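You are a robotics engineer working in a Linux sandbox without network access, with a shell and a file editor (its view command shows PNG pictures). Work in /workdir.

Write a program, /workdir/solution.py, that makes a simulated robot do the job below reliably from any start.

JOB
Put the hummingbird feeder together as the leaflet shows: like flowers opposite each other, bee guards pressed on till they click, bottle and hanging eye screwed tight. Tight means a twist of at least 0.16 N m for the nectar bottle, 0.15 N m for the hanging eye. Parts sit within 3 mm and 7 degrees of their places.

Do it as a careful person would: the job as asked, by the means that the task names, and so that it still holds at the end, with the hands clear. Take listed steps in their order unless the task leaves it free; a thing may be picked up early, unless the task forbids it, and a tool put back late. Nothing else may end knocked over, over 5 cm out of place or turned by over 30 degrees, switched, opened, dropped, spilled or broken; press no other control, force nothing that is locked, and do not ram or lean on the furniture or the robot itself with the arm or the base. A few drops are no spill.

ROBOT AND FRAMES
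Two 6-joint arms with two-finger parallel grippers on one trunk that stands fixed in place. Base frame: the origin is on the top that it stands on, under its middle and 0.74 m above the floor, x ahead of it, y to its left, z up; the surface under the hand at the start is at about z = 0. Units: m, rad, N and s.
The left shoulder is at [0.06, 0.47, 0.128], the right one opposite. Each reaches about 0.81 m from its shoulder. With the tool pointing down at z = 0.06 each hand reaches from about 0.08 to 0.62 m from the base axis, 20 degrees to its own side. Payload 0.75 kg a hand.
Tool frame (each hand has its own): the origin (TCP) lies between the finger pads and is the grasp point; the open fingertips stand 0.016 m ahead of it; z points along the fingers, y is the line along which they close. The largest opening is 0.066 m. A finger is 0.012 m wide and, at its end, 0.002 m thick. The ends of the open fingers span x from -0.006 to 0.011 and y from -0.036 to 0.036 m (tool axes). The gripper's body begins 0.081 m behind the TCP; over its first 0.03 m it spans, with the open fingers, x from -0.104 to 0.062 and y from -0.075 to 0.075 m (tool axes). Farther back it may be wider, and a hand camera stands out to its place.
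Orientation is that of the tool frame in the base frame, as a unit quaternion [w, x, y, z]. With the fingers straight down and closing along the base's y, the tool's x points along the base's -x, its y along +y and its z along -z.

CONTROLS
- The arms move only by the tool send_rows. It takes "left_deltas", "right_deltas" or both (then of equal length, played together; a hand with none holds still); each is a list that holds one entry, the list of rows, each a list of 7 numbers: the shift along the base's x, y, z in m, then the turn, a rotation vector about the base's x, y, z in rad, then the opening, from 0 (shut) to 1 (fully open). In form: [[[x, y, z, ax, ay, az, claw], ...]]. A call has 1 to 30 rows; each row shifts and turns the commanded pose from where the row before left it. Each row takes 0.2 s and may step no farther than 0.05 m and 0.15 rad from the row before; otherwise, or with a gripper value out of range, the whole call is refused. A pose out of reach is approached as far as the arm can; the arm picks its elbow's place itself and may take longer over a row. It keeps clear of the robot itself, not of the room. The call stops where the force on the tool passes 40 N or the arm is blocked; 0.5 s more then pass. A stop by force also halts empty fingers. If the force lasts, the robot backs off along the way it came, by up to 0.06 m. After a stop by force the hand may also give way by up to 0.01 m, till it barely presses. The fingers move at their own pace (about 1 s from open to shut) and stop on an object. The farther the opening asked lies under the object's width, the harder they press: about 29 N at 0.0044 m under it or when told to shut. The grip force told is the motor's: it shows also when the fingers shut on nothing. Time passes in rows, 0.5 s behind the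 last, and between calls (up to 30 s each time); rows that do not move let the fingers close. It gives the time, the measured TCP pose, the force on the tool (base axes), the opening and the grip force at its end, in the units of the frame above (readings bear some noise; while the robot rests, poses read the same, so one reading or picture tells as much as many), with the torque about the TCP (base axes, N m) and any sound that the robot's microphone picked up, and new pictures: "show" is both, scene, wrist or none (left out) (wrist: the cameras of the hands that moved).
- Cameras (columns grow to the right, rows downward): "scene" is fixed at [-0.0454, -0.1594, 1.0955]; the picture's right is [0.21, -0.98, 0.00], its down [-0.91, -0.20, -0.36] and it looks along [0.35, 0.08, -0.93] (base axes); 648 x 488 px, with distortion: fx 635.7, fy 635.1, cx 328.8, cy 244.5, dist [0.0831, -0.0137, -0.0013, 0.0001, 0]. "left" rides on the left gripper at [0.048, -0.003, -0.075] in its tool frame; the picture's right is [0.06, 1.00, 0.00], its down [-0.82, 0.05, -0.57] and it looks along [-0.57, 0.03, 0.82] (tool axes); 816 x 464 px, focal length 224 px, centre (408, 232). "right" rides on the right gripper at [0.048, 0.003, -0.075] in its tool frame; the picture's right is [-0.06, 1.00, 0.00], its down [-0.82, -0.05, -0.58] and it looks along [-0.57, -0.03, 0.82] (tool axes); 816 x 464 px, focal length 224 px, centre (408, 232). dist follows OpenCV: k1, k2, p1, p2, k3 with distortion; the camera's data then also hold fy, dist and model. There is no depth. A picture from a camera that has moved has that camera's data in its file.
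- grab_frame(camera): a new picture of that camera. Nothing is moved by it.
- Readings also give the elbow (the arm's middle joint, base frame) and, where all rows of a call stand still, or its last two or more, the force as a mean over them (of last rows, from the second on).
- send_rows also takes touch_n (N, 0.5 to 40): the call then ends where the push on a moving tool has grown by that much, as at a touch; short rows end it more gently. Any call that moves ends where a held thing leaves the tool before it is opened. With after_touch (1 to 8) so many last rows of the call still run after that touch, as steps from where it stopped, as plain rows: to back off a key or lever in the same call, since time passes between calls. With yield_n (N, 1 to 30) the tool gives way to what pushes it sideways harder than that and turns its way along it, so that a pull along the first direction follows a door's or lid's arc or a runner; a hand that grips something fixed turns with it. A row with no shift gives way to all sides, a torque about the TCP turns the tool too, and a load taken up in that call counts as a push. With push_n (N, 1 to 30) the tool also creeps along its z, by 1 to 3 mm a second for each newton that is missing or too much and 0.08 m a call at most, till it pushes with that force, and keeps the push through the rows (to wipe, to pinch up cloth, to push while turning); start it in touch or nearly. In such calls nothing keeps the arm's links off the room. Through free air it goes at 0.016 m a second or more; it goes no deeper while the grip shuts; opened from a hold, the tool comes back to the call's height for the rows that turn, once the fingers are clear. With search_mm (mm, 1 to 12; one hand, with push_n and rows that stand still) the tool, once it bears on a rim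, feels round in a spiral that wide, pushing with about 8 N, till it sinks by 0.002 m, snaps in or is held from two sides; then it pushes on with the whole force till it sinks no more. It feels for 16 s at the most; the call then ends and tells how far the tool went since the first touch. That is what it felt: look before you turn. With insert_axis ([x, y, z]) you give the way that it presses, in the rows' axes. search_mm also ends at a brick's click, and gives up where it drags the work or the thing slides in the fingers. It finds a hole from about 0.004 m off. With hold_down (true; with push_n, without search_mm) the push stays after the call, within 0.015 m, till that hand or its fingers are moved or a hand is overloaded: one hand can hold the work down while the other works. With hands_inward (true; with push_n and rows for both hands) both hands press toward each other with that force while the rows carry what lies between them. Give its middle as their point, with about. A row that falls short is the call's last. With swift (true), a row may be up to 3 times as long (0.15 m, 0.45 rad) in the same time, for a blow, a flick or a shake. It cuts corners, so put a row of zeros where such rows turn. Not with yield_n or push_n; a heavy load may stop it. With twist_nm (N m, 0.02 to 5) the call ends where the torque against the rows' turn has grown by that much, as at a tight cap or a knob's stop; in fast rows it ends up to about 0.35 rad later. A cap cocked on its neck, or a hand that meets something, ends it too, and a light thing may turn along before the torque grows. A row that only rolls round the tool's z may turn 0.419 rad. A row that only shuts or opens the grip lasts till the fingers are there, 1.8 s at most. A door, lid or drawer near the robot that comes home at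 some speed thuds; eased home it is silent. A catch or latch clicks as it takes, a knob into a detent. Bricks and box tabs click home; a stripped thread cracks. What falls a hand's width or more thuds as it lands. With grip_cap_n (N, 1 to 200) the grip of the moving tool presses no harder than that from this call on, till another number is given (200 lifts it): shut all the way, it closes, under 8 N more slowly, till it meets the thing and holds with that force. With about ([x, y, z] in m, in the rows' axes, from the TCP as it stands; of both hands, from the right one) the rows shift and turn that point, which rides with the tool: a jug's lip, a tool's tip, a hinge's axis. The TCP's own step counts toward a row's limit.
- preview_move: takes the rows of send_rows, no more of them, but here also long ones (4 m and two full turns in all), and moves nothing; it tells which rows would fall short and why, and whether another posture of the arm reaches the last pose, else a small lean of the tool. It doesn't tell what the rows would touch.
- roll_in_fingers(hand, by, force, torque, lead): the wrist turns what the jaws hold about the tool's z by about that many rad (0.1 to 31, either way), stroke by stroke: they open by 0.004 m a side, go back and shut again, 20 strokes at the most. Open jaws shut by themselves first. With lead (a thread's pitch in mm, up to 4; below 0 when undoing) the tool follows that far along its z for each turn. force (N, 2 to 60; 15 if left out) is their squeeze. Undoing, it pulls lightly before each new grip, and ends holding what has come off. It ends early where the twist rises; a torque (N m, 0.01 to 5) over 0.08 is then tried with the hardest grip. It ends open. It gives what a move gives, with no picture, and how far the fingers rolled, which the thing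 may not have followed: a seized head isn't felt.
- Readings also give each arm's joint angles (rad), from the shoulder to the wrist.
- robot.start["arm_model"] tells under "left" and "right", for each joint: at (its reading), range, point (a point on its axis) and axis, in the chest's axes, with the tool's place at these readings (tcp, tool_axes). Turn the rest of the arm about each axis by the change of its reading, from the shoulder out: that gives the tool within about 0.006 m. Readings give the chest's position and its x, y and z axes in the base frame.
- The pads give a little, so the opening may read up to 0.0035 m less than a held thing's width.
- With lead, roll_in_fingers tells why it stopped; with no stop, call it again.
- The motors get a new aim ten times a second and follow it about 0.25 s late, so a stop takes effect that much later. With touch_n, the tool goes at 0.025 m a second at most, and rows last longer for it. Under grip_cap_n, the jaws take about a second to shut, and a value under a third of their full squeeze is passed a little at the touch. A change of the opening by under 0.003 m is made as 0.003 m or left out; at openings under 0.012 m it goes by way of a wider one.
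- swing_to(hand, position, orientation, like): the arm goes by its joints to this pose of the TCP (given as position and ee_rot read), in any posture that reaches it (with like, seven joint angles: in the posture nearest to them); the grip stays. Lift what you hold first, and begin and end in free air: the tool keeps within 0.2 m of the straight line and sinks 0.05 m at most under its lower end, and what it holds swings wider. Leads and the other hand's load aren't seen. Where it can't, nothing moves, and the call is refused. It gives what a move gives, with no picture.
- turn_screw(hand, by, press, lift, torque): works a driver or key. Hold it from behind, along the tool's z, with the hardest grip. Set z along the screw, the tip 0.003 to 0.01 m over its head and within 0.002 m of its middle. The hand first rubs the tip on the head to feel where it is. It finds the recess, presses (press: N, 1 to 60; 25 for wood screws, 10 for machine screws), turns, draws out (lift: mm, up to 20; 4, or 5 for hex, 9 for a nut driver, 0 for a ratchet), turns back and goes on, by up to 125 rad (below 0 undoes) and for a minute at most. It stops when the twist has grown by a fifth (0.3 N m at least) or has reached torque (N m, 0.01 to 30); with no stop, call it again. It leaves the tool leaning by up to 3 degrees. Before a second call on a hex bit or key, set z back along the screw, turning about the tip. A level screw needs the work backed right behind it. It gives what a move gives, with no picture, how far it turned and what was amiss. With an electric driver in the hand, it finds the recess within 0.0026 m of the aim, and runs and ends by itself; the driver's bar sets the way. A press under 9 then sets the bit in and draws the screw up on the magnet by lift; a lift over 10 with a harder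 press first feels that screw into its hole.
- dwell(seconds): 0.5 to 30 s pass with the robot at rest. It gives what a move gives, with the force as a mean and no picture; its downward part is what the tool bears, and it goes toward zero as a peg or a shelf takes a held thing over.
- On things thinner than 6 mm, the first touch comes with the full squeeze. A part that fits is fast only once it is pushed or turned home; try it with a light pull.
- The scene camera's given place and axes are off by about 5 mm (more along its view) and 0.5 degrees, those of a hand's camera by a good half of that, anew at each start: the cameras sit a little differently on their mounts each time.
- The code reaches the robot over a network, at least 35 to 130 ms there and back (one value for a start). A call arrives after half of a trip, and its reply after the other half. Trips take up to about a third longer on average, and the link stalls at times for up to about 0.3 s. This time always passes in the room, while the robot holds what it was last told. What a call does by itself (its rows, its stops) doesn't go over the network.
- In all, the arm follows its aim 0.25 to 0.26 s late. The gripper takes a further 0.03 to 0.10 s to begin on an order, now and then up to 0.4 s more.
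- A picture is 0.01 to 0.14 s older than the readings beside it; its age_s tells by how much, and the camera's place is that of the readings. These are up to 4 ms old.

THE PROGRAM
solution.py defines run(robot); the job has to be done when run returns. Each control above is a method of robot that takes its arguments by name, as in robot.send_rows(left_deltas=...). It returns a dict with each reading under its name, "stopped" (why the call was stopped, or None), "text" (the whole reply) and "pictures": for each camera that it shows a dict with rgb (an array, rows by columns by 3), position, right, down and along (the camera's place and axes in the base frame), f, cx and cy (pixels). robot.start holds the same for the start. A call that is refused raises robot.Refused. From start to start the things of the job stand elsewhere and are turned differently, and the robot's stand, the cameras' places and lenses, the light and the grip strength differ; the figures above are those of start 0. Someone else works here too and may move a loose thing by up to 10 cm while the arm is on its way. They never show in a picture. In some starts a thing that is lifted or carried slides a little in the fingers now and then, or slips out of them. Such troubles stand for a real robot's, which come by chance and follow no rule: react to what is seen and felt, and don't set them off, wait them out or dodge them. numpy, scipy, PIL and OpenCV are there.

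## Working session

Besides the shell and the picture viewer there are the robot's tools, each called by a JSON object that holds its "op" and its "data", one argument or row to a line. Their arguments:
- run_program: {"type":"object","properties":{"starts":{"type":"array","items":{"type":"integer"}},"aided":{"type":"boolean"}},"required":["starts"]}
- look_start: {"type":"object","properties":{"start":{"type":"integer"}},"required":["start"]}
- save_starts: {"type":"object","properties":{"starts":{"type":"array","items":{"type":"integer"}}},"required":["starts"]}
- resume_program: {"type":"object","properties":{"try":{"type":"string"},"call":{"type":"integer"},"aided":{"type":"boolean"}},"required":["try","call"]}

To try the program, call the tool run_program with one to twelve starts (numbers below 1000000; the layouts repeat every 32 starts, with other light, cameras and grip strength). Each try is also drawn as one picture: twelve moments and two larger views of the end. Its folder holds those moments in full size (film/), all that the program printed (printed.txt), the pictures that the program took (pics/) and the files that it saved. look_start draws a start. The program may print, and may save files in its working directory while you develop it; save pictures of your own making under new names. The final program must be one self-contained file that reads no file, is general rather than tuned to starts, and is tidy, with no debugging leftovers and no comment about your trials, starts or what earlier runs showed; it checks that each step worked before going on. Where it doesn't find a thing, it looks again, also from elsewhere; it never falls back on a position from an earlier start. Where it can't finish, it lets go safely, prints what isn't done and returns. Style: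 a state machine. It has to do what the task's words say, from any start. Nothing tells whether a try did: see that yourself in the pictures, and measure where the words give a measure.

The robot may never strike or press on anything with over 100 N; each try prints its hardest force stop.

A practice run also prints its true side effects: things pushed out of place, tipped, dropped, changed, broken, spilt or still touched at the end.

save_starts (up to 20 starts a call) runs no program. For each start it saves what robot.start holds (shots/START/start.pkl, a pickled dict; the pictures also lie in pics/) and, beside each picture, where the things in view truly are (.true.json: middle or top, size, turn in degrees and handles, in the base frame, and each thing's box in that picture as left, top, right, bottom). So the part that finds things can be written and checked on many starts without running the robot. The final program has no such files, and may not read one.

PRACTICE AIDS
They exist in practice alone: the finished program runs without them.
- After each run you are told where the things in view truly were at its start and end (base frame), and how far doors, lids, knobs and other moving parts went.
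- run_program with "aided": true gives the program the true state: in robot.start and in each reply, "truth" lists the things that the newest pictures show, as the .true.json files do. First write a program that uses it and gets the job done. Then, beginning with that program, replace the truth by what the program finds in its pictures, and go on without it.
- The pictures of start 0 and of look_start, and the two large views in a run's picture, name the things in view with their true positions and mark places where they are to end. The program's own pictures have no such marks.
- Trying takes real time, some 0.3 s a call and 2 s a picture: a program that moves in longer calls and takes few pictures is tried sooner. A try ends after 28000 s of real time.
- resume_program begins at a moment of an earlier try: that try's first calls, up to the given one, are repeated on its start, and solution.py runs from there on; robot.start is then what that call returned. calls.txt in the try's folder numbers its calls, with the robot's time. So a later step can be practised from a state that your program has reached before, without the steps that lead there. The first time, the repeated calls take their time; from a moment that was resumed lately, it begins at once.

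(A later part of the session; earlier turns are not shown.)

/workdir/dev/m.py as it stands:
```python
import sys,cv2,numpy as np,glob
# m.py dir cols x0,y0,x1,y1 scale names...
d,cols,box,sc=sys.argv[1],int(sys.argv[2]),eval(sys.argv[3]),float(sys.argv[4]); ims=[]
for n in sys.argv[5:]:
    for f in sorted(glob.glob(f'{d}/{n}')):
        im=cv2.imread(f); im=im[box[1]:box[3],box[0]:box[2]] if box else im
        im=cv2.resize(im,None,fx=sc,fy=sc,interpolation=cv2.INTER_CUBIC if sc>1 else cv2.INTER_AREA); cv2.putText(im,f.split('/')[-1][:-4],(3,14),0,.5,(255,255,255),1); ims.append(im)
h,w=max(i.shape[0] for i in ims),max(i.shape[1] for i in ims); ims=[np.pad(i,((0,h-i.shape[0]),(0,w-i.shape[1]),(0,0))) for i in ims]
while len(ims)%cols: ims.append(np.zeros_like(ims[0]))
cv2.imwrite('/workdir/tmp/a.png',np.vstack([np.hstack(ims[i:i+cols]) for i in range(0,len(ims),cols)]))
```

```bash
cd /workdir
python3 dev/m.py runs 2 0,0,1032,700 0.62 020_start13/o0078_green* 020_start13/o0083* 020_start13/o0085* 020_start28/o0258*; sed -n '/^#79 /,/^#90 /p' runs/020_start13/texts.txt | cut -c1-170; echo == 3; grep -B12 -A3 'not clicked' runs/020_start3/log.txt | cut -c1-150;  grep -A16 -m1 'TAKE bottle' runs/020_start3/log.txt | cut -c1-220; echo == 22; grep -B30 -m1 'not go in' runs/020_start22/log.txt | grep -v fit| cut -c1-150; grep -B8 -A2 -m1 'hold the ant' runs/020_start22/log.txt | cut -c1-150
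```

```text
#79 send_rows {'left_deltas': 8} [0.2333, 0.0394, 0.0546] [1.5, -3.6, 5.8] [0.39, 0.09, 0.0] 0.0034 31.0 []
#80 send_rows {'left_deltas': 6} [0.2317, 0.0387, 0.0449] [1.0, -1.3, 5.0] [0.38, 0.08, 0.01] 0.0031 30.9 []
#81 send_rows {'left_deltas': 1} [0.2317, 0.0386, 0.0447] [2.5, -2.3, 6.7] [0.36, 0.12, -0.02] 0.0122 0.2 []
#82 send_rows {'left_deltas': 3} [0.2309, 0.0395, 0.0555] [-0.4, 0.2, -11.5] [-0.26, -0.03, -0.01] 0.0122 0.0 []
#83 grab_frame {'camera': 'left'} [0.2309, 0.0395, 0.0555] [-0.4, 0.2, -11.5] [-0.26, -0.03, -0.01] 0.0122 0.0 []
#84 send_rows {'left_deltas': 3} [0.2297, 0.0404, 0.0629] [-0.5, 1.0, -10.5] [-0.22, -0.09, 0.01] 0.0122 0.0 []
#85 grab_frame {'camera': 'left'} [0.2297, 0.0404, 0.0629] [-0.5, 1.0, -10.5] [-0.22, -0.09, 0.01] 0.0122 0.0 []
#86 send_rows {'left_deltas': 1} [0.2305, 0.0396, 0.0658] [2.9, -4.6, -7.6] [-0.08, 0.05, 0.05] 0.0197 0.2 []
#87 send_rows {'left_deltas': 7} [0.2323, 0.0384, 0.1111] [-0.2, 0.3, -8.5] [-0.37, -0.12, -0.01] 0.0241 0.0 []
#88 send_rows {'left_deltas': 21} [0.2439, 0.4198, 0.2538] [9.4, -4.0, 5.9] [0.01, -0.36, 0.0] 0.0241 0.1 []
#89 send_rows {'right_deltas': 1} [0.2518, -0.4313, 0.2528] [1.2, 0.5, 0.2] [0.03, -0.01, -0.02] 0.066 0.0 []
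#90 send_rows {'right_deltas': 1} [0.2537, -0.4269, 0.2534] [-5.5, -2.8, -7.5] [0.17, -0.21, 0.05] 0.066 0.0 []
== 3
#250      fit yellow 0.80/44 [-1.7 -0.3 -0.8] [ 1.3 -0.8 -1.5]
#250   ON bee guard T(208 -36 z48 yaw-110 tilt0) T(242 -76 z0 yaw85 tilt0)
#253      fit base 0.99/170 [-0.1 -1.2  1.4] [-0.2 -0.2  0.6]
#255     settled 2 [-0.7  0.2 -1.9]
#256     bear 4 [205.3 -33.8  78.5] roll -1.10 lag -0.005 [1.7 2.  3.8] 0.08 0.0
#257     bear 10 [204.6 -34.9  76.8] roll -1.10 lag -0.005 [1.8 3.6 9.6] 0.01 0.0
#258     bear 15 [204.6 -34.9  76.6] roll -1.10 lag -0.007 [ 4.1 10.8 17.3] 0.0 0.0
#259     bear 20 [204.4 -35.2  76.3] roll -1.10 lag -0.008 [ 1.5  2.4 16. ] 0.01 0.0
#260     bear 25 [204.1 -35.7  75.7] roll -1.10 lag -0.010 [ 4.3 11.9 24.4] 0.03 0.0
#261     bear 29 [204.1 -35.8  75.6] roll -1.10 lag -0.008 [ 5.6 16.5 30.1] 0.0 0.0
#262     bear 33 [204.1 -35.9  75.6] roll -1.10 lag -0.008 [ 2.8 10.6 31.3] 0.01 0.0
#263     bear 0 [202.3 -34.5  77.3] roll -1.10 lag -0.007 [-2.2 -8.8 -4.7] -0.01 0.0
#264 TROUBLE a bee guard has not clicked
#294 survey bas(244 -74) bot(460 -287 lying) ant(423 -420) bee(375 -138) bee(-1 -211) bee(9 -262) han(339 156 lying)
#297      fit base 0.95/148 [-1.7 -1.6  0.9] [-0.2 -0.1  0.8]
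#299     settled 2 [-0.1  0.3  0.4]
#407 TAKE bottle right score 4.5 [ 460.2 -287.1] -> [ 350. -240.   -0.] tilts 30 60
#410      fit glass 0.49/189 [ 2.2  2.8 -1.2] [ 0.1  0.1 -2.5]
#410   seen [ 460.2 -286.5] T(458 -288 z-9 yaw-132 tilt91)
#412      fit glass 0.45/210 [ 1.   0.9 -2.2] [ 0.2  0.2 -0.6]
#412   seen [ 460.8 -286.1] T(458 -288 z-9 yaw-132 tilt91)
#415     settled 2 [-0.3 -0.5 -0.7]
#418      fit glass 0.12/179 [-2.4  1.8 -0.4] [0.7 0.4 0.5]
#418   held [ 0.2  0.5 -1.6] w 0.0573 26.0 T(453 -286 z8 yaw-126 tilt91)
#420      fit glass 0.13/180 [-0.4  1.  -3. ] [-1.1 -1.3  0.5]
#426     sunk 5 [ 0.6  5.1 -1.3] dq [  8.4  14.5   1.6  30.6  -0.6 -13.8] short 8.2 borne 20.4
#426   let go [ 354.2 -226.6    8.3] [-8.3  1.5 20.4]
#427    ! right hand out of reach, approached as far as the arm can: row 1 (row 1: the arm can't take that pose from this posture; short by 0.0 m and 0.052 rad)
#427 TROUBLE the right arm was stopped: out of reach
#457 survey bas(242 -80) bot(438 -106 lying) ant(423 -421) han(337 158 lying)
#457 TROUBLE neither hand can take the bottle
#486 survey bas(242 -80) bot(435 -106 lying) ant(423 -421) han(339 156 lying)
#486 TROUBLE neither hand can take the bottle
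== 22
#313     settled 2 [ 0.2 -0.7 -0.7]
#317     sunk 4 [-0.6  0.2 -3.8] dq [ 2.5  9.1  1.  -2.  -4.   6.1] short 5.5 borne 13.6
#323     settled 3 [-0.2 -0.3  0. ]
#328     sunk 5 [-1.5 -0.2 -5.3] dq [ 2.1 13.8 -0.2  2.8  0.4  2.7] short 4.7 borne 18.2
#335     settled 4 [-0.7  0.2 -0.1]
#340     sunk 5 [-0.6  0.4 -5.7] dq [ 3.7 13.6  1.5 -4.2 -6.9  5.6] short 4.2 borne 15.4
#344     settled 1 [0.1 0.8 1. ]
#348     sunk 4 [-1.3 -1.1 -5.7] dq [ 1.9  9.8  7.   0.4 -6.8  1.7] short 5.3 borne 11.8
#357     settled 6 [-0.  -0.6 -0.3]
#361     sunk 4 [-0.6 -1.1 -4.8] dq [-1.8  8.   6.2  4.8 -6.4 -3.9] short 4.9 borne 14.5
#365     settled 1 [0.5 0.1 0.9]
#370     sunk 5 [-1.7 -0.2 -5.8] dq [ 2.6 13.1  2.6  2.7 -3.8  1.5] short 5.1 borne 16.7
#371 TROUBLE the bee guard does not go in
#588      fit red 0.72/116 [0.1 0.  1.5] [-0.1  0.8  0.3]
#588   ON bottle T(166 -66 z34 yaw34 tilt0) T(166 -66 z0 yaw-91 tilt0)
#588 TAKE ant moat right score 3.9 [ 408.1 -449.1] -> [162.9 -65.3 175. ] tilts 0 0
#590      fit green 0.99/125 [ 0.9 -1.2 -1.2] [-0.   0.1  3.7]
#590   seen [ 409.1 -450.3] T(407 -452 z0 yaw-117 tilt0)
#592      fit green 0.76/161 [ 0.6  0.9 -0.8] [-0.   0.1 -0.8]
#592   seen [ 409.6 -449.4] T(407 -452 z0 yaw-117 tilt0)
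#595     settled 2 [-1.3 -1.5 -0.8]
#596 TROUBLE the fingers do not hold the ant moat rightly
#626 survey bas(164 -63) ant(408 -441) han(189 100 lying)
#626 TAKE ant moat right score 3.9 [ 408.6 -441.2] -> [164.9 -63.9 175. ] tilts 0 0
```

View /workdir/tmp/a.png

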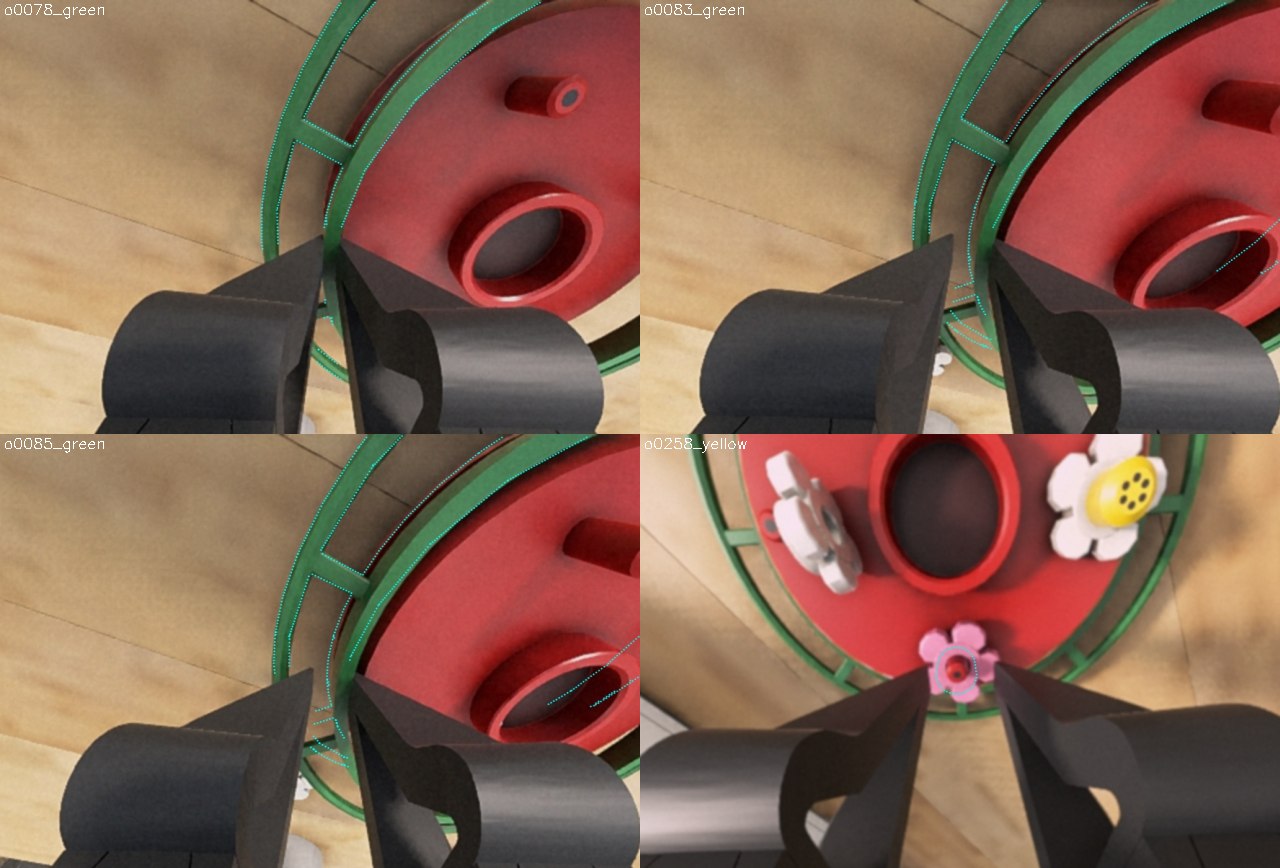

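```bash
cd /workdir; ls; wc -l src/*.py
```

```text
dev
pics
runs
shots
solution.py
src
start0
tmp
   97 src/10_geometry.py
  217 src/20_vision.py
   68 src/30_parts.py
   95 src/32_kinds.py
   49 src/35_room.py
  320 src/40_arm.py
  177 src/45_finding.py
   93 src/50_calibration.py
  182 src/55_scene.py
  257 src/60_handling.py
  256 src/70_mounting.py
   94 src/80_machine.py
 1905 total
```

```bash
cd /workdir; cat src/40_arm.py
```

```text
# -------------------------------------------------------------------- arms

UPPER_ARM, UPPER_BEND = math.hypot(0.05955, 0.3), math.atan2(0.05955, 0.3)
FOREARM, WRIST_TO_TCP = 0.3, 0.1997
STIFFNESS = np.array([43.0, 265.0, 227.0, 10.0, 37.0, 10.4])
WRIST = np.vstack([circle(0.04, z, count=6) for z in (-0.17, -0.23)])
UNDER_FOREARM = np.array([[0.035, y, -z] for y in (-0.035, 0.035) for z in np.arange(0.05, 0.26, 0.04)])
SHOULDER = np.eye(6)[1]


class Trouble(Exception):
    """A step did not come out as it should."""


class Arm:
    """One arm: kinematics, the commanded joints, and moves that allow for the joints' friction."""

    def __init__(self, link, room, side):
        self.link, self.room, self.side = link, room, side
        self.load = np.zeros((0, 3))
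        model = link.reply["arm_model"][side]
        self.sense = math.copysign(1.0, model["axis"][0][2])
        self.shoulder = np.array(model["point"][1]) + link.reply["chest position"]
        self.limits = np.delete(np.array(model["range"]), 2, axis=0) + [0.11, -0.11]
        self.home = frame([0.25, math.copysign(0.42, self.shoulder[1]), 0.25], hand_axes(0.0))
        self.zero, self.calibrated = np.zeros(6), False
        picture = link.reply["pictures"][side]
        axes = Rotation.from_matrix(np.array([picture["right"], picture["down"], picture["along"]]).T).as_matrix()
        self.seat = inverse(self.read_pose) @ frame(picture["position"], axes)
        self.aim, self.adrift = self.joints, True
        self.opening = FULL_OPENING
        self.lead = np.array([[-3, -29, -16, -4, -14, -4], [3, 11, 2, 4, -2, 4]]) / 1000

    def reading(self, name):
        return np.array(self.link.reply[f"{self.side}_{name}"])

    @property
    def read_pose(self):
        w, x, y, z = self.reading("ee_rot")
        return frame(self.reading("position"), Rotation.from_quat([x, y, z, w]).as_matrix())

    @property
    def joints(self):
        rough = np.delete(self.reading("joint angles"), 2)
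        fine = self.backward(self.read_pose, rough)
        return fine if fine is not None and np.abs(fine - rough).max() < 0.02 else rough

    @property
    def pose(self):
        return self.pose_at(self.joints)

    @property
    def width(self):
        return float(self.reading("gripper_width"))

    def distance(self, place):
        return norm(place[:2] - self.shoulder[:2])

    def pose_at(self, q):
        return self.forward(q + self.zero)

    def joints_for(self, pose):
        q = self.backward(pose)
        return None if q is None else q - self.zero

    def forward(self, q):
        upper, fore = q[1] + UPPER_BEND, q[1] + q[2]
        waist = about_z(self.sense * q[0])
        wrist = self.shoulder + waist @ [UPPER_ARM * math.sin(upper) + FOREARM * math.sin(fore), 0,
                                         UPPER_ARM * math.cos(upper) + FOREARM * math.cos(fore)]
        axes = waist @ about_y(fore) @ about_z(self.sense * q[3]) @ about_y(q[4]) @ about_z(self.sense * q[5])
        return frame(wrist + WRIST_TO_TCP * axes[:, 2], axes)

    def backward(self, pose, near=None):
        """The joints for a pose, limits aside; the wrist is bent the way that it is in near."""
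        wrist = pose[:3, 3] - WRIST_TO_TCP * pose[:3, 2] - self.shoulder
        span = norm(wrist)
        if not 0.05 < span < UPPER_ARM + FOREARM - 0.001:
            return None
        waist, slope = heading(wrist), math.atan2(norm(wrist[:2]), wrist[2])
        upper = slope - math.acos((UPPER_ARM ** 2 + span ** 2 - FOREARM ** 2) / (2 * UPPER_ARM * span))
        fore = slope + math.acos((FOREARM ** 2 + span ** 2 - UPPER_ARM ** 2) / (2 * FOREARM * span))
        rest = (about_z(waist) @ about_y(fore)).T @ pose[:3, :3]
        way = -1 if near is not None and near[4] < 0 else 1
        return np.array([self.sense * waist, upper - UPPER_BEND, fore - upper + UPPER_BEND,
                         self.sense * math.atan2(way * rest[1, 2], way * rest[0, 2]),
                         way * math.acos(min(1.0, max(-1.0, rest[2, 2]))),
                         self.sense * math.atan2(way * rest[2, 1], -way * rest[2, 0])])

    def ease(self, pose):
        """How far (rad) a pose is from the joints' ends and from a straight elbow or wrist."""
        q = self.joints_for(pose)
        return -1.0 if q is None else self.ease_of(q)

    def ease_of(self, q):
        return min((q - self.limits[:, 0]).min(), (self.limits[:, 1] - q).min(),
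                   q[2] - 0.4, q[4] - 0.2, 2.85 - q[2])

    def solve(self, pose):
        q = self.joints_for(pose)
        if q is None or (q < self.limits[:, 0]).any() or (q > self.limits[:, 1]).any():
            raise Trouble(f"the {self.side} arm cannot reach {pose[:3, 3].round(3)}")
        return q

    def row(self, start, end):
        a, b = self.forward(start), self.forward(end)
        return [*map(float, b[:3, 3] - a[:3, 3]), *map(float, turn_of(b[:3, :3] @ a[:3, :3].T)),
                self.opening / FULL_OPENING]

    def send(self, aims, free=True, **options):
        """Plays the commanded joints in order; gives why it stopped, or None."""
        for first in range(0, len(aims), 30):
            part, before = aims[first:first + 30], self.joints
            rows = [self.row(a, b) for a, b in zip([self.aim] + part, part)]
            reply = self.link.call("send_rows", **{f"{self.side}_deltas": [rows]}, **options)
            stopped = reply["stopped"] or ("out of reach" if "out of reach" in reply["text"] else None)
            if stopped or "push_n" in options:
                self.aim, self.adrift = self.joints, True
                return stopped
            self.aim = part[-1]
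        if free and len(part) > 1:
            last = part[-1] - part[-2]
            for j in np.flatnonzero((np.abs(last) > 0.0015) & (np.abs(self.joints - before) > 0.008) | (np.abs(last) > 0.02)):
                self.learn_lead(j, last[j], 0.6)
        return None

    def learn_lead(self, joint, way, gain):
        """Notes how far the command runs ahead of a joint that has just moved this way."""
        miss = np.clip(self.aim[joint] - self.joints[joint] - self.lead[int(way > 0), joint], -0.02, 0.02)
        self.lead[int(way > 0), joint] += gain * miss
        self.lead[int(way <= 0), joint] += 0.4 * gain * miss

    def led(self, goal, way):
        return goal + np.where(way > 0, self.lead[1], self.lead[0])

    def anchor(self):
        """After a stop the commanded pose is only roughly known; a swing to where the hand is makes it known again."""
        if self.adrift:
            aim, self.adrift = self.joints + self.lead.mean(axis=0), False
            pose = self.forward(aim)
            x, y, z, w = Rotation.from_matrix(pose[:3, :3]).as_quat().tolist()
            with contextlib.suppress(Trouble):
                self.link.call("swing_to", hand=self.side, position=pose[:3, 3].tolist(), orientation=[w, x, y, z],
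                               like=np.insert(aim, 2, 0.0).tolist())
                self.aim = aim

    def steps(self, start, end, step):
        for count in range(1, 200):
            path = [start + (end - start) * k / count for k in range(count + 1)]
            rows = [self.row(a, b) for a, b in zip(path, path[1:])]
            if (np.abs(end - start).max() / count < 0.14
                    and all(norm(r[:3]) <= step and norm(r[3:6]) <= 0.14 for r in rows)):
                return path[1:]

    def body(self, pose):
        """Points on the hand without its fingers, on the wrist and under the forearm."""
        q = self.backward(pose)
        forearm = frame(pose[:3, 3] - WRIST_TO_TCP * pose[:3, 2], None if q is None else about_z(self.sense * q[0]) @ about_y(q[1] + q[2]))
        return np.vstack([carry(pose, np.vstack([BODY, WRIST])), carry(forearm, UNDER_FOREARM)])

    def outline(self, pose):
        """Points on the arm, its fingers and its load."""
        return np.vstack([self.body(pose), carry(pose, np.vstack(mirrored(FINGER, self.opening) + [self.load]))])

    def detours(self, start, goal):
        """Lists of joint waypoints between two postures, the more direct ones first."""
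        def lifted(q, height, homeward):
            pose = self.pose_at(q)
            result = self.joints_for(shifted(pose, UP * height + homeward * unit((self.home - pose)[:3, 3] * [1, 1, 0])))
            return q - [0, 2 * height, 0, 0, 0, 0] if result is None or self.ease_of(result) < 0 else result

        yield []
        for detour in [(0.03, 0), (0.06, 0), (0.1, 0), (0.04, 0.06), (0.15, 0), (0.08, 0.12), (0.22, 0), (0.16, 0.16)]:
            first, last = lifted(start, *detour), lifted(goal, *detour)
            yield from ([first], [last], [first, last])
        chance = np.random.default_rng(0)
        for _ in range(150):
            first, last = (lifted(end, chance.uniform(0.02, 0.12), 0.0) for end in (start, goal))
            via = first + chance.uniform() * (last - first) + chance.normal(0, [0.25, 0.3, 0.3, 0, 0.2, 0.5]) - [0, 0.25, 0, 0, 0, 0]
            if self.ease_of(via) > 0:
                yield [first, via, last]

    def route(self, goal):
        """Joint waypoints to the goal that keep clear of things, as direct as may be."""
        def gap(q):
            return self.room.gap(self.outline(self.pose_at(q)))

        start = self.joints
        ends, best = (gap(start), gap(goal)), (-1.0, [goal])
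        for vias in self.detours(start, goal):
            path = [start] + vias + [goal]
            samples = np.vstack([np.linspace(a, b, 3 + int(np.abs(b - a).max() / 0.06)) for a, b in zip(path, path[1:])])
            slack = min(gap(q) - min(0.03, *(end - 0.002 + 0.05 * norm(q - at) for end, at in zip(ends, (start, goal))))
                        for q in samples)
            if slack >= 0:
                return path[1:]
            best = max(best, (slack, path[1:]), key=lambda option: option[0])
        if best[0] < -0.02:
            raise Trouble(f"the {self.side} arm has no free way")
        return best[1]

    def through(self, waypoints, step=0.04):
        aims = [self.aim]
        for q in waypoints:
            aims += self.steps(aims[-1], q, step)
        return aims[1:]

    def must(self, aims, **options):
        stopped = self.send(aims, **options)
        if stopped:
            raise Trouble(f"the {self.side} arm was stopped: {stopped}")

    def travel(self, pose):
        """Goes through free air to the pose."""
        self.anchor()
        *vias, goal = self.route(self.solve(pose))
        self.must(self.through(vias + [self.led(goal, goal - (vias[-1] if vias else self.joints))]))

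    def line(self, pose, step):
        """The commanded joints for a straight way from here to the pose."""
        start, now = self.pose, self.joints
        shift, twist = pose[:3, 3] - start[:3, 3], turn_of(pose[:3, :3] @ start[:3, :3].T)
        count = 1 + int(max(norm(shift) / step, norm(twist) / 0.1))
        path = [now] + [self.solve(frame(start[:3, 3] + shift * k / count, turn(twist * k / count) @ start[:3, :3]))
                        for k in range(1, count + 1)]
        moving = np.ptp(path, axis=0) > 0.002
        aims = [np.where(moving, self.led(now, path[1] - now), self.aim)]
        return self.through(aims + [np.where(moving, self.led(b, b - a), self.aim) for a, b in zip(path, path[1:])])

    def glide(self, pose, step=0.006):
        self.must(self.line(pose, step))

    def drops(self, q):
        """How far the tool sinks for each joint's turn (m per rad)."""
        return np.array([(self.forward(q) - self.forward(q + 1e-6 * step))[2, 3] / 1e-6 for step in np.eye(6)])

    def dip(self, q, depth):
        """The turn of the shoulder alone that lowers the tool by this much."""
        return SHOULDER * depth / self.drops(q)[1]

    @property
    def borne(self):
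        """Whether the shoulder lags by more than its friction explains, so that something holds the tool up."""
        return self.aim[1] - self.joints[1] - self.lead[1, 1] > 0.02

    def sink(self, height, slack=0.001):
        """Lowers the tool to this height or till it is borne. Only the shoulder turns, so the way is true."""
        for _ in range(12):
            short = self.pose[2, 3] - height
            if short < slack or self.borne:
                break
            step = np.minimum(self.dip(self.joints, min(short, 0.003)), 0.008)
            self.must([self.aim + step / 2, self.aim + step], free=False)

    def descend(self, pose, step, slack=0.001):
        """Goes straight down to the pose, or till the tool is borne."""
        self.must(self.line(pose, step), free=False)
        self.sink(pose[2, 3], slack)

    def settle(self, pose, within=0.0007, tries=6, back=UP * 0.012):
        """Backs off and comes up to the pose again, each joint from the same side, till it lands there."""
        goal = self.solve(pose)
        run = goal - self.solve(shifted(pose, back))
        way = np.where(run < -0.001, -1.0, 1.0)
        run = way * np.maximum(np.abs(run), 0.012)
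        for attempt in range(tries):
            aims = self.through([self.led(goal - run, -way)] * 2 + [self.led(goal - run * k / 5, way) for k in range(5, -1, -1)])
            self.must(aims, free=False)
            for j in range(6):
                self.learn_lead(j, way[j], 0.5 if attempt else 0.9)
            miss = self.pose[:3, 3] - pose[:3, 3]
            along = miss @ unit(back)
            if norm(miss - along * unit(back)) < within and abs(along) < 0.002:
                break

    def bearing(self, q, push):
        """The command that leaves the joints at q while the tool presses down with this force."""
        aim = q + self.lead.mean(axis=0) + push * self.drops(q) / STIFFNESS
        return aim + SHOULDER * (self.lead[1] - self.lead[0]) / 2 * (push > 0)

    def bear(self, q, push, **options):
        return self.send(self.through([self.bearing(q, push)]), free=False, **options)

    def grip(self, opening, force=None):
        self.opening = min(max(opening, 0.0), FULL_OPENING)
        self.must([self.aim], **({"grip_cap_n": force} if force else {}))

    def shoot(self):
        picture = self.link.call("grab_frame", camera=self.side)["pictures"][self.side]
        return Shot(self, picture, self.joints, self.width)

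    def look(self):
        return self.shoot().view()


class Shot(collections.namedtuple("Shot", "arm picture joints width")):
    """A picture with the readings that place it once the arm is calibrated."""

    def view(self):
        hand = self.arm.pose_at(self.joints)
        view = View(self.picture, hand @ self.arm.seat)
        return view.without(fingers(self.width) + finger_roots(self.width), hand, 3 if self.arm.calibrated else 14)


class Link:
    """Keeps the robot's newest readings, and counts the clicks that it hears."""

    def __init__(self, robot):
        self.robot, self.reply, self.clicks = robot, dict(robot.start), 0

    def call(self, name, **arguments):
        try:
            reply = getattr(self.robot, name)(**arguments)
        except self.robot.Refused as refusal:
            raise Trouble(f"{name} was refused: {refusal}") from refusal
        self.reply.update(reply)
        self.clicks += any(line.startswith("heard") and ("snap" in line or "click" in line) for line in reply["text"].splitlines())
        return reply
```

```bash
cd /workdir; cat src/70_mounting.py
```

```text
# ----------------------------------------------------------------- mounting

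RING_SEAT, RING_RELEASE, FLOWER_SEAT, GUARD_REST, GUARD_SEAT, GUARD_HEIGHT = 0.011, 0.0295, 0.034, 0.048, 0.046, 0.0145
BOTTLE_SEAT = 0.034
MOAT_SEAT, STUD_END = BOTTLE_SEAT + CAP_TOP, BOTTLE_SEAT + STUD_TOP
EYE_SEAT = MOAT_SEAT + HUB_TOP
PROBES = np.array([[0, 0, 0], [0, 0, 0], [1, 0, 0], [-1, 0, 0], [0, 1, 0], [0, -1, 0]]) * 0.0013
ROLL_END = 2.7
Thread = collections.namedtuple("Thread", "seat pitch length period")
THREADS = {NECTAR_BOTTLE: Thread(BOTTLE_SEAT, 0.003, 26, 0.01), HANGING_EYE: Thread(EYE_SEAT, 0.0012, 45, math.pi)}
TIGHT = 0.35


class Mounting:
    """Puts the parts on the base. Each method makes one move and checks it."""

    def __init__(self, scene, handling):
        self.scene, self.handling, self.base, self.arm = scene, handling, scene.base, scene.right

    def plan(self, part, spots, leans=(0.0,), arms=None, spins=every(24)):
        """A move that brings the part to one of these spots on the base; one that is out of reach is brought nearer."""
        def bonus(hand, spot):
            """The camera is to face the base's middle; for a thread the wrist is to have room to roll on."""
            if part.kind in THREADS:
                return -0.5 * self.arm.joints_for(hand)[5] if self.arm.ease(hand) > 0 else NEVER
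            return 0.8 * unit(-self.base.pose[:2, :2] @ spot[:2]) @ hand[:2, 0]

        def goals(grasp):
            poses = [(self.base.pose @ frame(spot, about_z(spin)), spot) for spot in spots for spin in spins]
            return [(bonus(pose @ grasp, spot), pose) for pose, spot in poses]

        move = self.handling.plan(part, arms or [self.arm], leans, goals, self.base.whole) if part.upright else None
        if move is None:
            self.handling.prepare(part)
        return move

    def locate(self, view, spot, mark=None, origin=None):
        """Where the picture has a spot of the base; a mark is a shape close to the spot, at origin on the base."""
        pose = self.base.pose
        if not self.scene.mounted(NECTAR_BOTTLE):
            found = self.scene.fit_base(view, pose)
            if not found.good(0.45, 60):
                raise Trouble("the base is not where it was")
            pose = found.pose
            self.scene.note(self.base, levelled(pose))
        if mark:
            near = mark is SPOUT
            found = fit(view, mark, pose @ frame(origin), [0.001 if near else 0.005] * 2 + [0.0005] + [0.001] * 3,
                        (3, 2, 2) if near else WIDE)
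            if found.good(0.45, 12):
                return carry(found.pose, spot - origin)
            if not near:
                raise Trouble("the bottle's stud is not where it was")
        return carry(pose, spot)

    def insert(self, move, spot, entry, mark=None, origin=None, peek=0.0, hover=0.004):
        """Lines the held part up over a spot of the base and lowers it so far in; gives the spot as it was seen."""
        arm = move.arm
        aside = -(move.goal @ move.grasp)[:3, 0] * peek

        def line_up(target):
            mouth = move.hand_for(target)
            q = arm.solve(mouth)
            above = arm.pose_at(q - arm.dip(q, hover))
            if norm((arm.pose - above)[:2, 3]) > 0.0007 or arm.pose[2, 3] > above[2, 3] + 0.004:
                arm.settle(above, back=unit((above - mouth)[:3, 3]) * 0.012)

        for probe in PROBES:
            arm.travel(move.hand_for(carry(self.base.pose, spot) + UP * 0.02 + aside))
            for _ in range(1 if mark else 2):
                target = self.locate(self.handling.look_in_hand(move, 0.0015), spot, mark, origin) + probe
                line_up(target)
            above = arm.pose
            arm.sink(move.hand_for(target)[2, 3] - entry)
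            if (arm.pose @ move.held)[2, 3] < target[2] - 0.6 * entry:
                self.handling.check_grip(move)
                return target
            arm.glide(shifted(above, UP * 0.01))
        raise Trouble(f"the {move.part.kind.name} does not go in")

    def slip_on(self, move, spot, seat, **seeing):
        """Takes a part, slides it down over the pin that ends at the spot and lets it go on its seat."""
        self.handling.take(move)
        target = self.insert(move, spot, 0.008, **seeing)
        move.arm.descend(move.hand_for(target + UP * (seat + 0.001 - spot[2])), 0.003, 0.002)
        self.release(move, frame([*spot[:2], seat], levelled(inverse(self.base.pose) @ move.goal)[:3, :3]))

    def release(self, move, seat):
        """Lets go of a part and checks that it sits there, if need be with a second look from higher up."""
        def sits(view):
            found = fit(view, part.shape, part.pose, [0.001, 0.001, 0.004, 0.05, 0.05, 0.1], (8, 5, 3, 2))
            amiss = found.pose[2, 3] - part.pose[2, 3] > 0.004 or found.pose[2, 2] < math.cos(0.12)
            return not amiss if found.good(0.5) else view.share(part.shape, part.pose) > 0.3

        arm, part = move.arm, move.part
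        self.handling.let_go(move, self.base.pose @ seat)
        if not sits(arm.look()):
            arm.glide(shifted(arm.pose, UP * 0.015), 0.01)
            if not sits(arm.look()):
                part.fast = False
                raise Trouble(f"the {part.kind.name} does not sit on its place")
        self.scene.mount(part, seat)

    def ring(self, ring):
        spot = UP * RING_RELEASE
        move = self.plan(ring, [spot], SMALL_LEANS[:7], self.scene.arms, every(8))
        if move:
            arm = move.arm
            self.handling.take(move)
            arm.travel(shifted(move.goal @ inverse(move.held), UP * 0.035))
            spin = inverse(levelled(self.base.pose)) @ move.goal
            for height in (0.015, 0.009):
                centre = self.locate(self.handling.look_in_hand(move), spot)
                hand = frame(centre, (self.base.pose @ spin)[:3, :3]) @ inverse(move.held)
                arm.settle(shifted(hand, UP * height), 0.001)
            arm.glide(hand, 0.002)
            self.release(move, frame(UP * RING_SEAT, spin[:3, :3]))
            ring.fast = True

    def flower(self, flower):
        """Like flowers go on opposite spouts."""
        taken = {round(heading(other.seat[:3, 3]) / (math.pi / 2) - 0.5) % 4: other.kind
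                 for other in self.scene.mounted(PINK_FLOWER, WHITE_FLOWER)}
        spouts = [k for k in range(4) if k not in taken and taken.get((k + 2) % 4, flower.kind) is flower.kind
                  and flower.kind not in (taken.get((k + 1) % 4), taken.get((k + 3) % 4))]
        move = self.plan(flower, [SPOUTS[k] + UP * SPOUT_TOP for k in spouts], SMALL_LEANS[:5])
        if move:
            self.slip_on(move, (inverse(self.base.pose) @ move.goal)[:3, 3], FLOWER_SEAT)
            flower.fast = True

    def guard(self, guard):
        """A guard slides down its spout by itself once its mouth is over the tip."""
        spouts = [spout for spout in SPOUTS
                  if all(norm(other.seat[:2, 3] - spout[:2]) > 0.01 for other in self.scene.mounted(BEE_GUARD))]
        move = self.plan(guard, [spout + UP * SPOUT_TOP for spout in spouts], SMALL_LEANS[:5])
        if move:
            spot = (inverse(self.base.pose) @ move.goal)[:3, 3]
            clicks = self.scene.link.clicks
            self.handling.take(move)
            self.insert(move, spot, 0.006, SPOUT, spot * [1, 1, 0], 0.009)
            guard.fast = self.scene.link.clicks > clicks
            self.release(move, frame([*spot[:2], GUARD_SEAT if guard.fast else GUARD_REST]))

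    def press(self, guard):
        """Presses a guard with the shut fingertips, harder and harder, till it clicks."""
        arm, spot, clicks = self.arm, guard.seat[:3, 3] + UP * GUARD_HEIGHT, self.scene.link.clicks
        top = carry(self.base.pose, spot)
        hands = [frame(top, hand_axes(yaw)) @ frame(-TIP) for yaw in every(24)]
        hand = max(hands, key=lambda hand: self.handling.comfort(arm, hand, 0.0, self.base.whole)
                   + unit(self.base.place - top[:2]) @ hand[:2, 0])
        self.scene.use(arm)
        arm.opening = 0.0
        arm.travel(shifted(hand, UP * 0.015))
        arm.grip(0.0, 40)
        hand = shifted(hand, self.locate(arm.look(), spot) - top)
        arm.settle(shifted(hand, UP * 0.003), 0.001)
        for push in (4, 10, 15, 20, 25, 29, 33):
            stopped = arm.bear(arm.solve(hand), push)
            guard.fast = self.scene.link.clicks > clicks
            if guard.fast or stopped or arm.pose[2, 3] < hand[2, 3] - 0.01:
                break
        arm.anchor()
        arm.bear(arm.solve(hand), 0)
        arm.glide(shifted(hand, UP * 0.025))
        if not guard.fast:
            raise Trouble("a bee guard has not clicked")
        guard.seat[2, 3] = GUARD_SEAT

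    def bottle(self, bottle):
        spot = UP * COLLAR_TOP
        move = self.plan(bottle, [spot])
        if move:
            self.handling.take(move)
            self.insert(move, spot, 0.004, hover=0.006)
            self.screw(move)

    def moat(self, moat):
        spot = UP * STUD_END
        move = self.plan(moat, [spot])
        if move:
            self.slip_on(move, spot, MOAT_SEAT, mark=CAP, origin=UP * BOTTLE_SEAT, peek=0.032)
            moat.fast = True

    def eye(self, eye):
        spot = UP * STUD_END
        move = self.plan(eye, [spot])
        if move:
            self.handling.take(move)
            self.insert(move, spot, 0.003, STUD, UP * BOTTLE_SEAT, 0.015)
            self.screw(move)

    def screw_again(self, part):
        """Takes a new grip on a part that is on its thread but not yet tight."""
        grasps = [grasp for grasp in part.grip.grasps(part.pose, 0.0) if self.arm.ease(part.pose @ grasp) > 0.05]
        if not grasps:
            raise Trouble(f"the {part.kind.name} is out of reach")
        move = Move(0.0, self.arm, part, min(grasps, key=lambda grasp: self.arm.solve(part.pose @ grasp)[5]), part.pose)
        self.handling.seize(move)
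        self.screw(move)

    def screw(self, move):
        """Turns the held part down its thread with the wrist, taking a new grip after each stroke, and tightens it."""
        arm, part, thread = self.arm, move.part, THREADS[move.part.kind]
        foot = (arm.pose @ move.held)[:3, 3]
        hand, travel, turned = frame([*foot[:2], 0.0], arm.pose[:3, :3]), max(foot[2] - thread.seat, 0.0), 0.0
        lowest, lead = arm.pose[2, 3] - travel, thread.pitch / (2 * math.pi)
        self.scene.note(self.base, on_table(*foot[:2], heading(self.base.pose[:3, 0])))

        def joints(height, roll):
            return np.r_[arm.solve(shifted(hand, UP * height))[:5], roll]

        while not part.fast and turned < 1.5 * thread.length:
            height, start = arm.pose[2, 3], arm.joints[5]
            arm.bear(joints(height, start), 9)
            stopped = arm.bear(joints(height - lead * (ROLL_END - start), ROLL_END), 9, twist_nm=0.1)
            arm.anchor()
            height, roll, self.handling.carrying = arm.pose[2, 3], arm.joints[5], None
            turned += max(roll - start, 0.5)
            self.scene.mount(part, frame(UP * thread.seat, levelled(inverse(self.base.pose) @ arm.pose @ move.held)[:3, :3]))
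            if stopped or turned > thread.length:
                part.fast = self.tighten(joints(height, roll))
            if not part.fast:
                roll = arm.joints[5]
                back = (roll + ROLL_END) % thread.period - ROLL_END if roll > -ROLL_END else roll
                self.regrip(move, joints(height, roll), joints(lowest + max(travel - lead * turned, 0.0), back))
        self.release(move, part.seat)
        if not part.fast:
            raise Trouble(f"the {part.kind.name} is not screwed tight")

    def regrip(self, move, q, anew):
        self.arm.bear(q, 0)
        self.arm.grip(max(move.grip.opening, 0.046))
        self.arm.bear(anew, 0)
        self.arm.grip(0.0)
        self.handling.check_grip(move)

    def tighten(self, q):
        """Turns on till the wrist lags by the twist wanted, pressing so that the base does not turn along."""
        arm, tight = self.arm, False
        for push in (14, 19, 24):
            q[5] = arm.joints[5]
            arm.bear(q, push)
            for _ in range(8):
                q[5] += 0.012
                stopped = arm.bear(q, push)
                tight = (arm.aim[5] - arm.joints[5]) * STIFFNESS[5] > TIGHT
                if tight or stopped:
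                    break
            if tight or stopped:
                break
        arm.anchor()
        q[5] = arm.joints[5]
        arm.bear(q, 0)
        return tight
```

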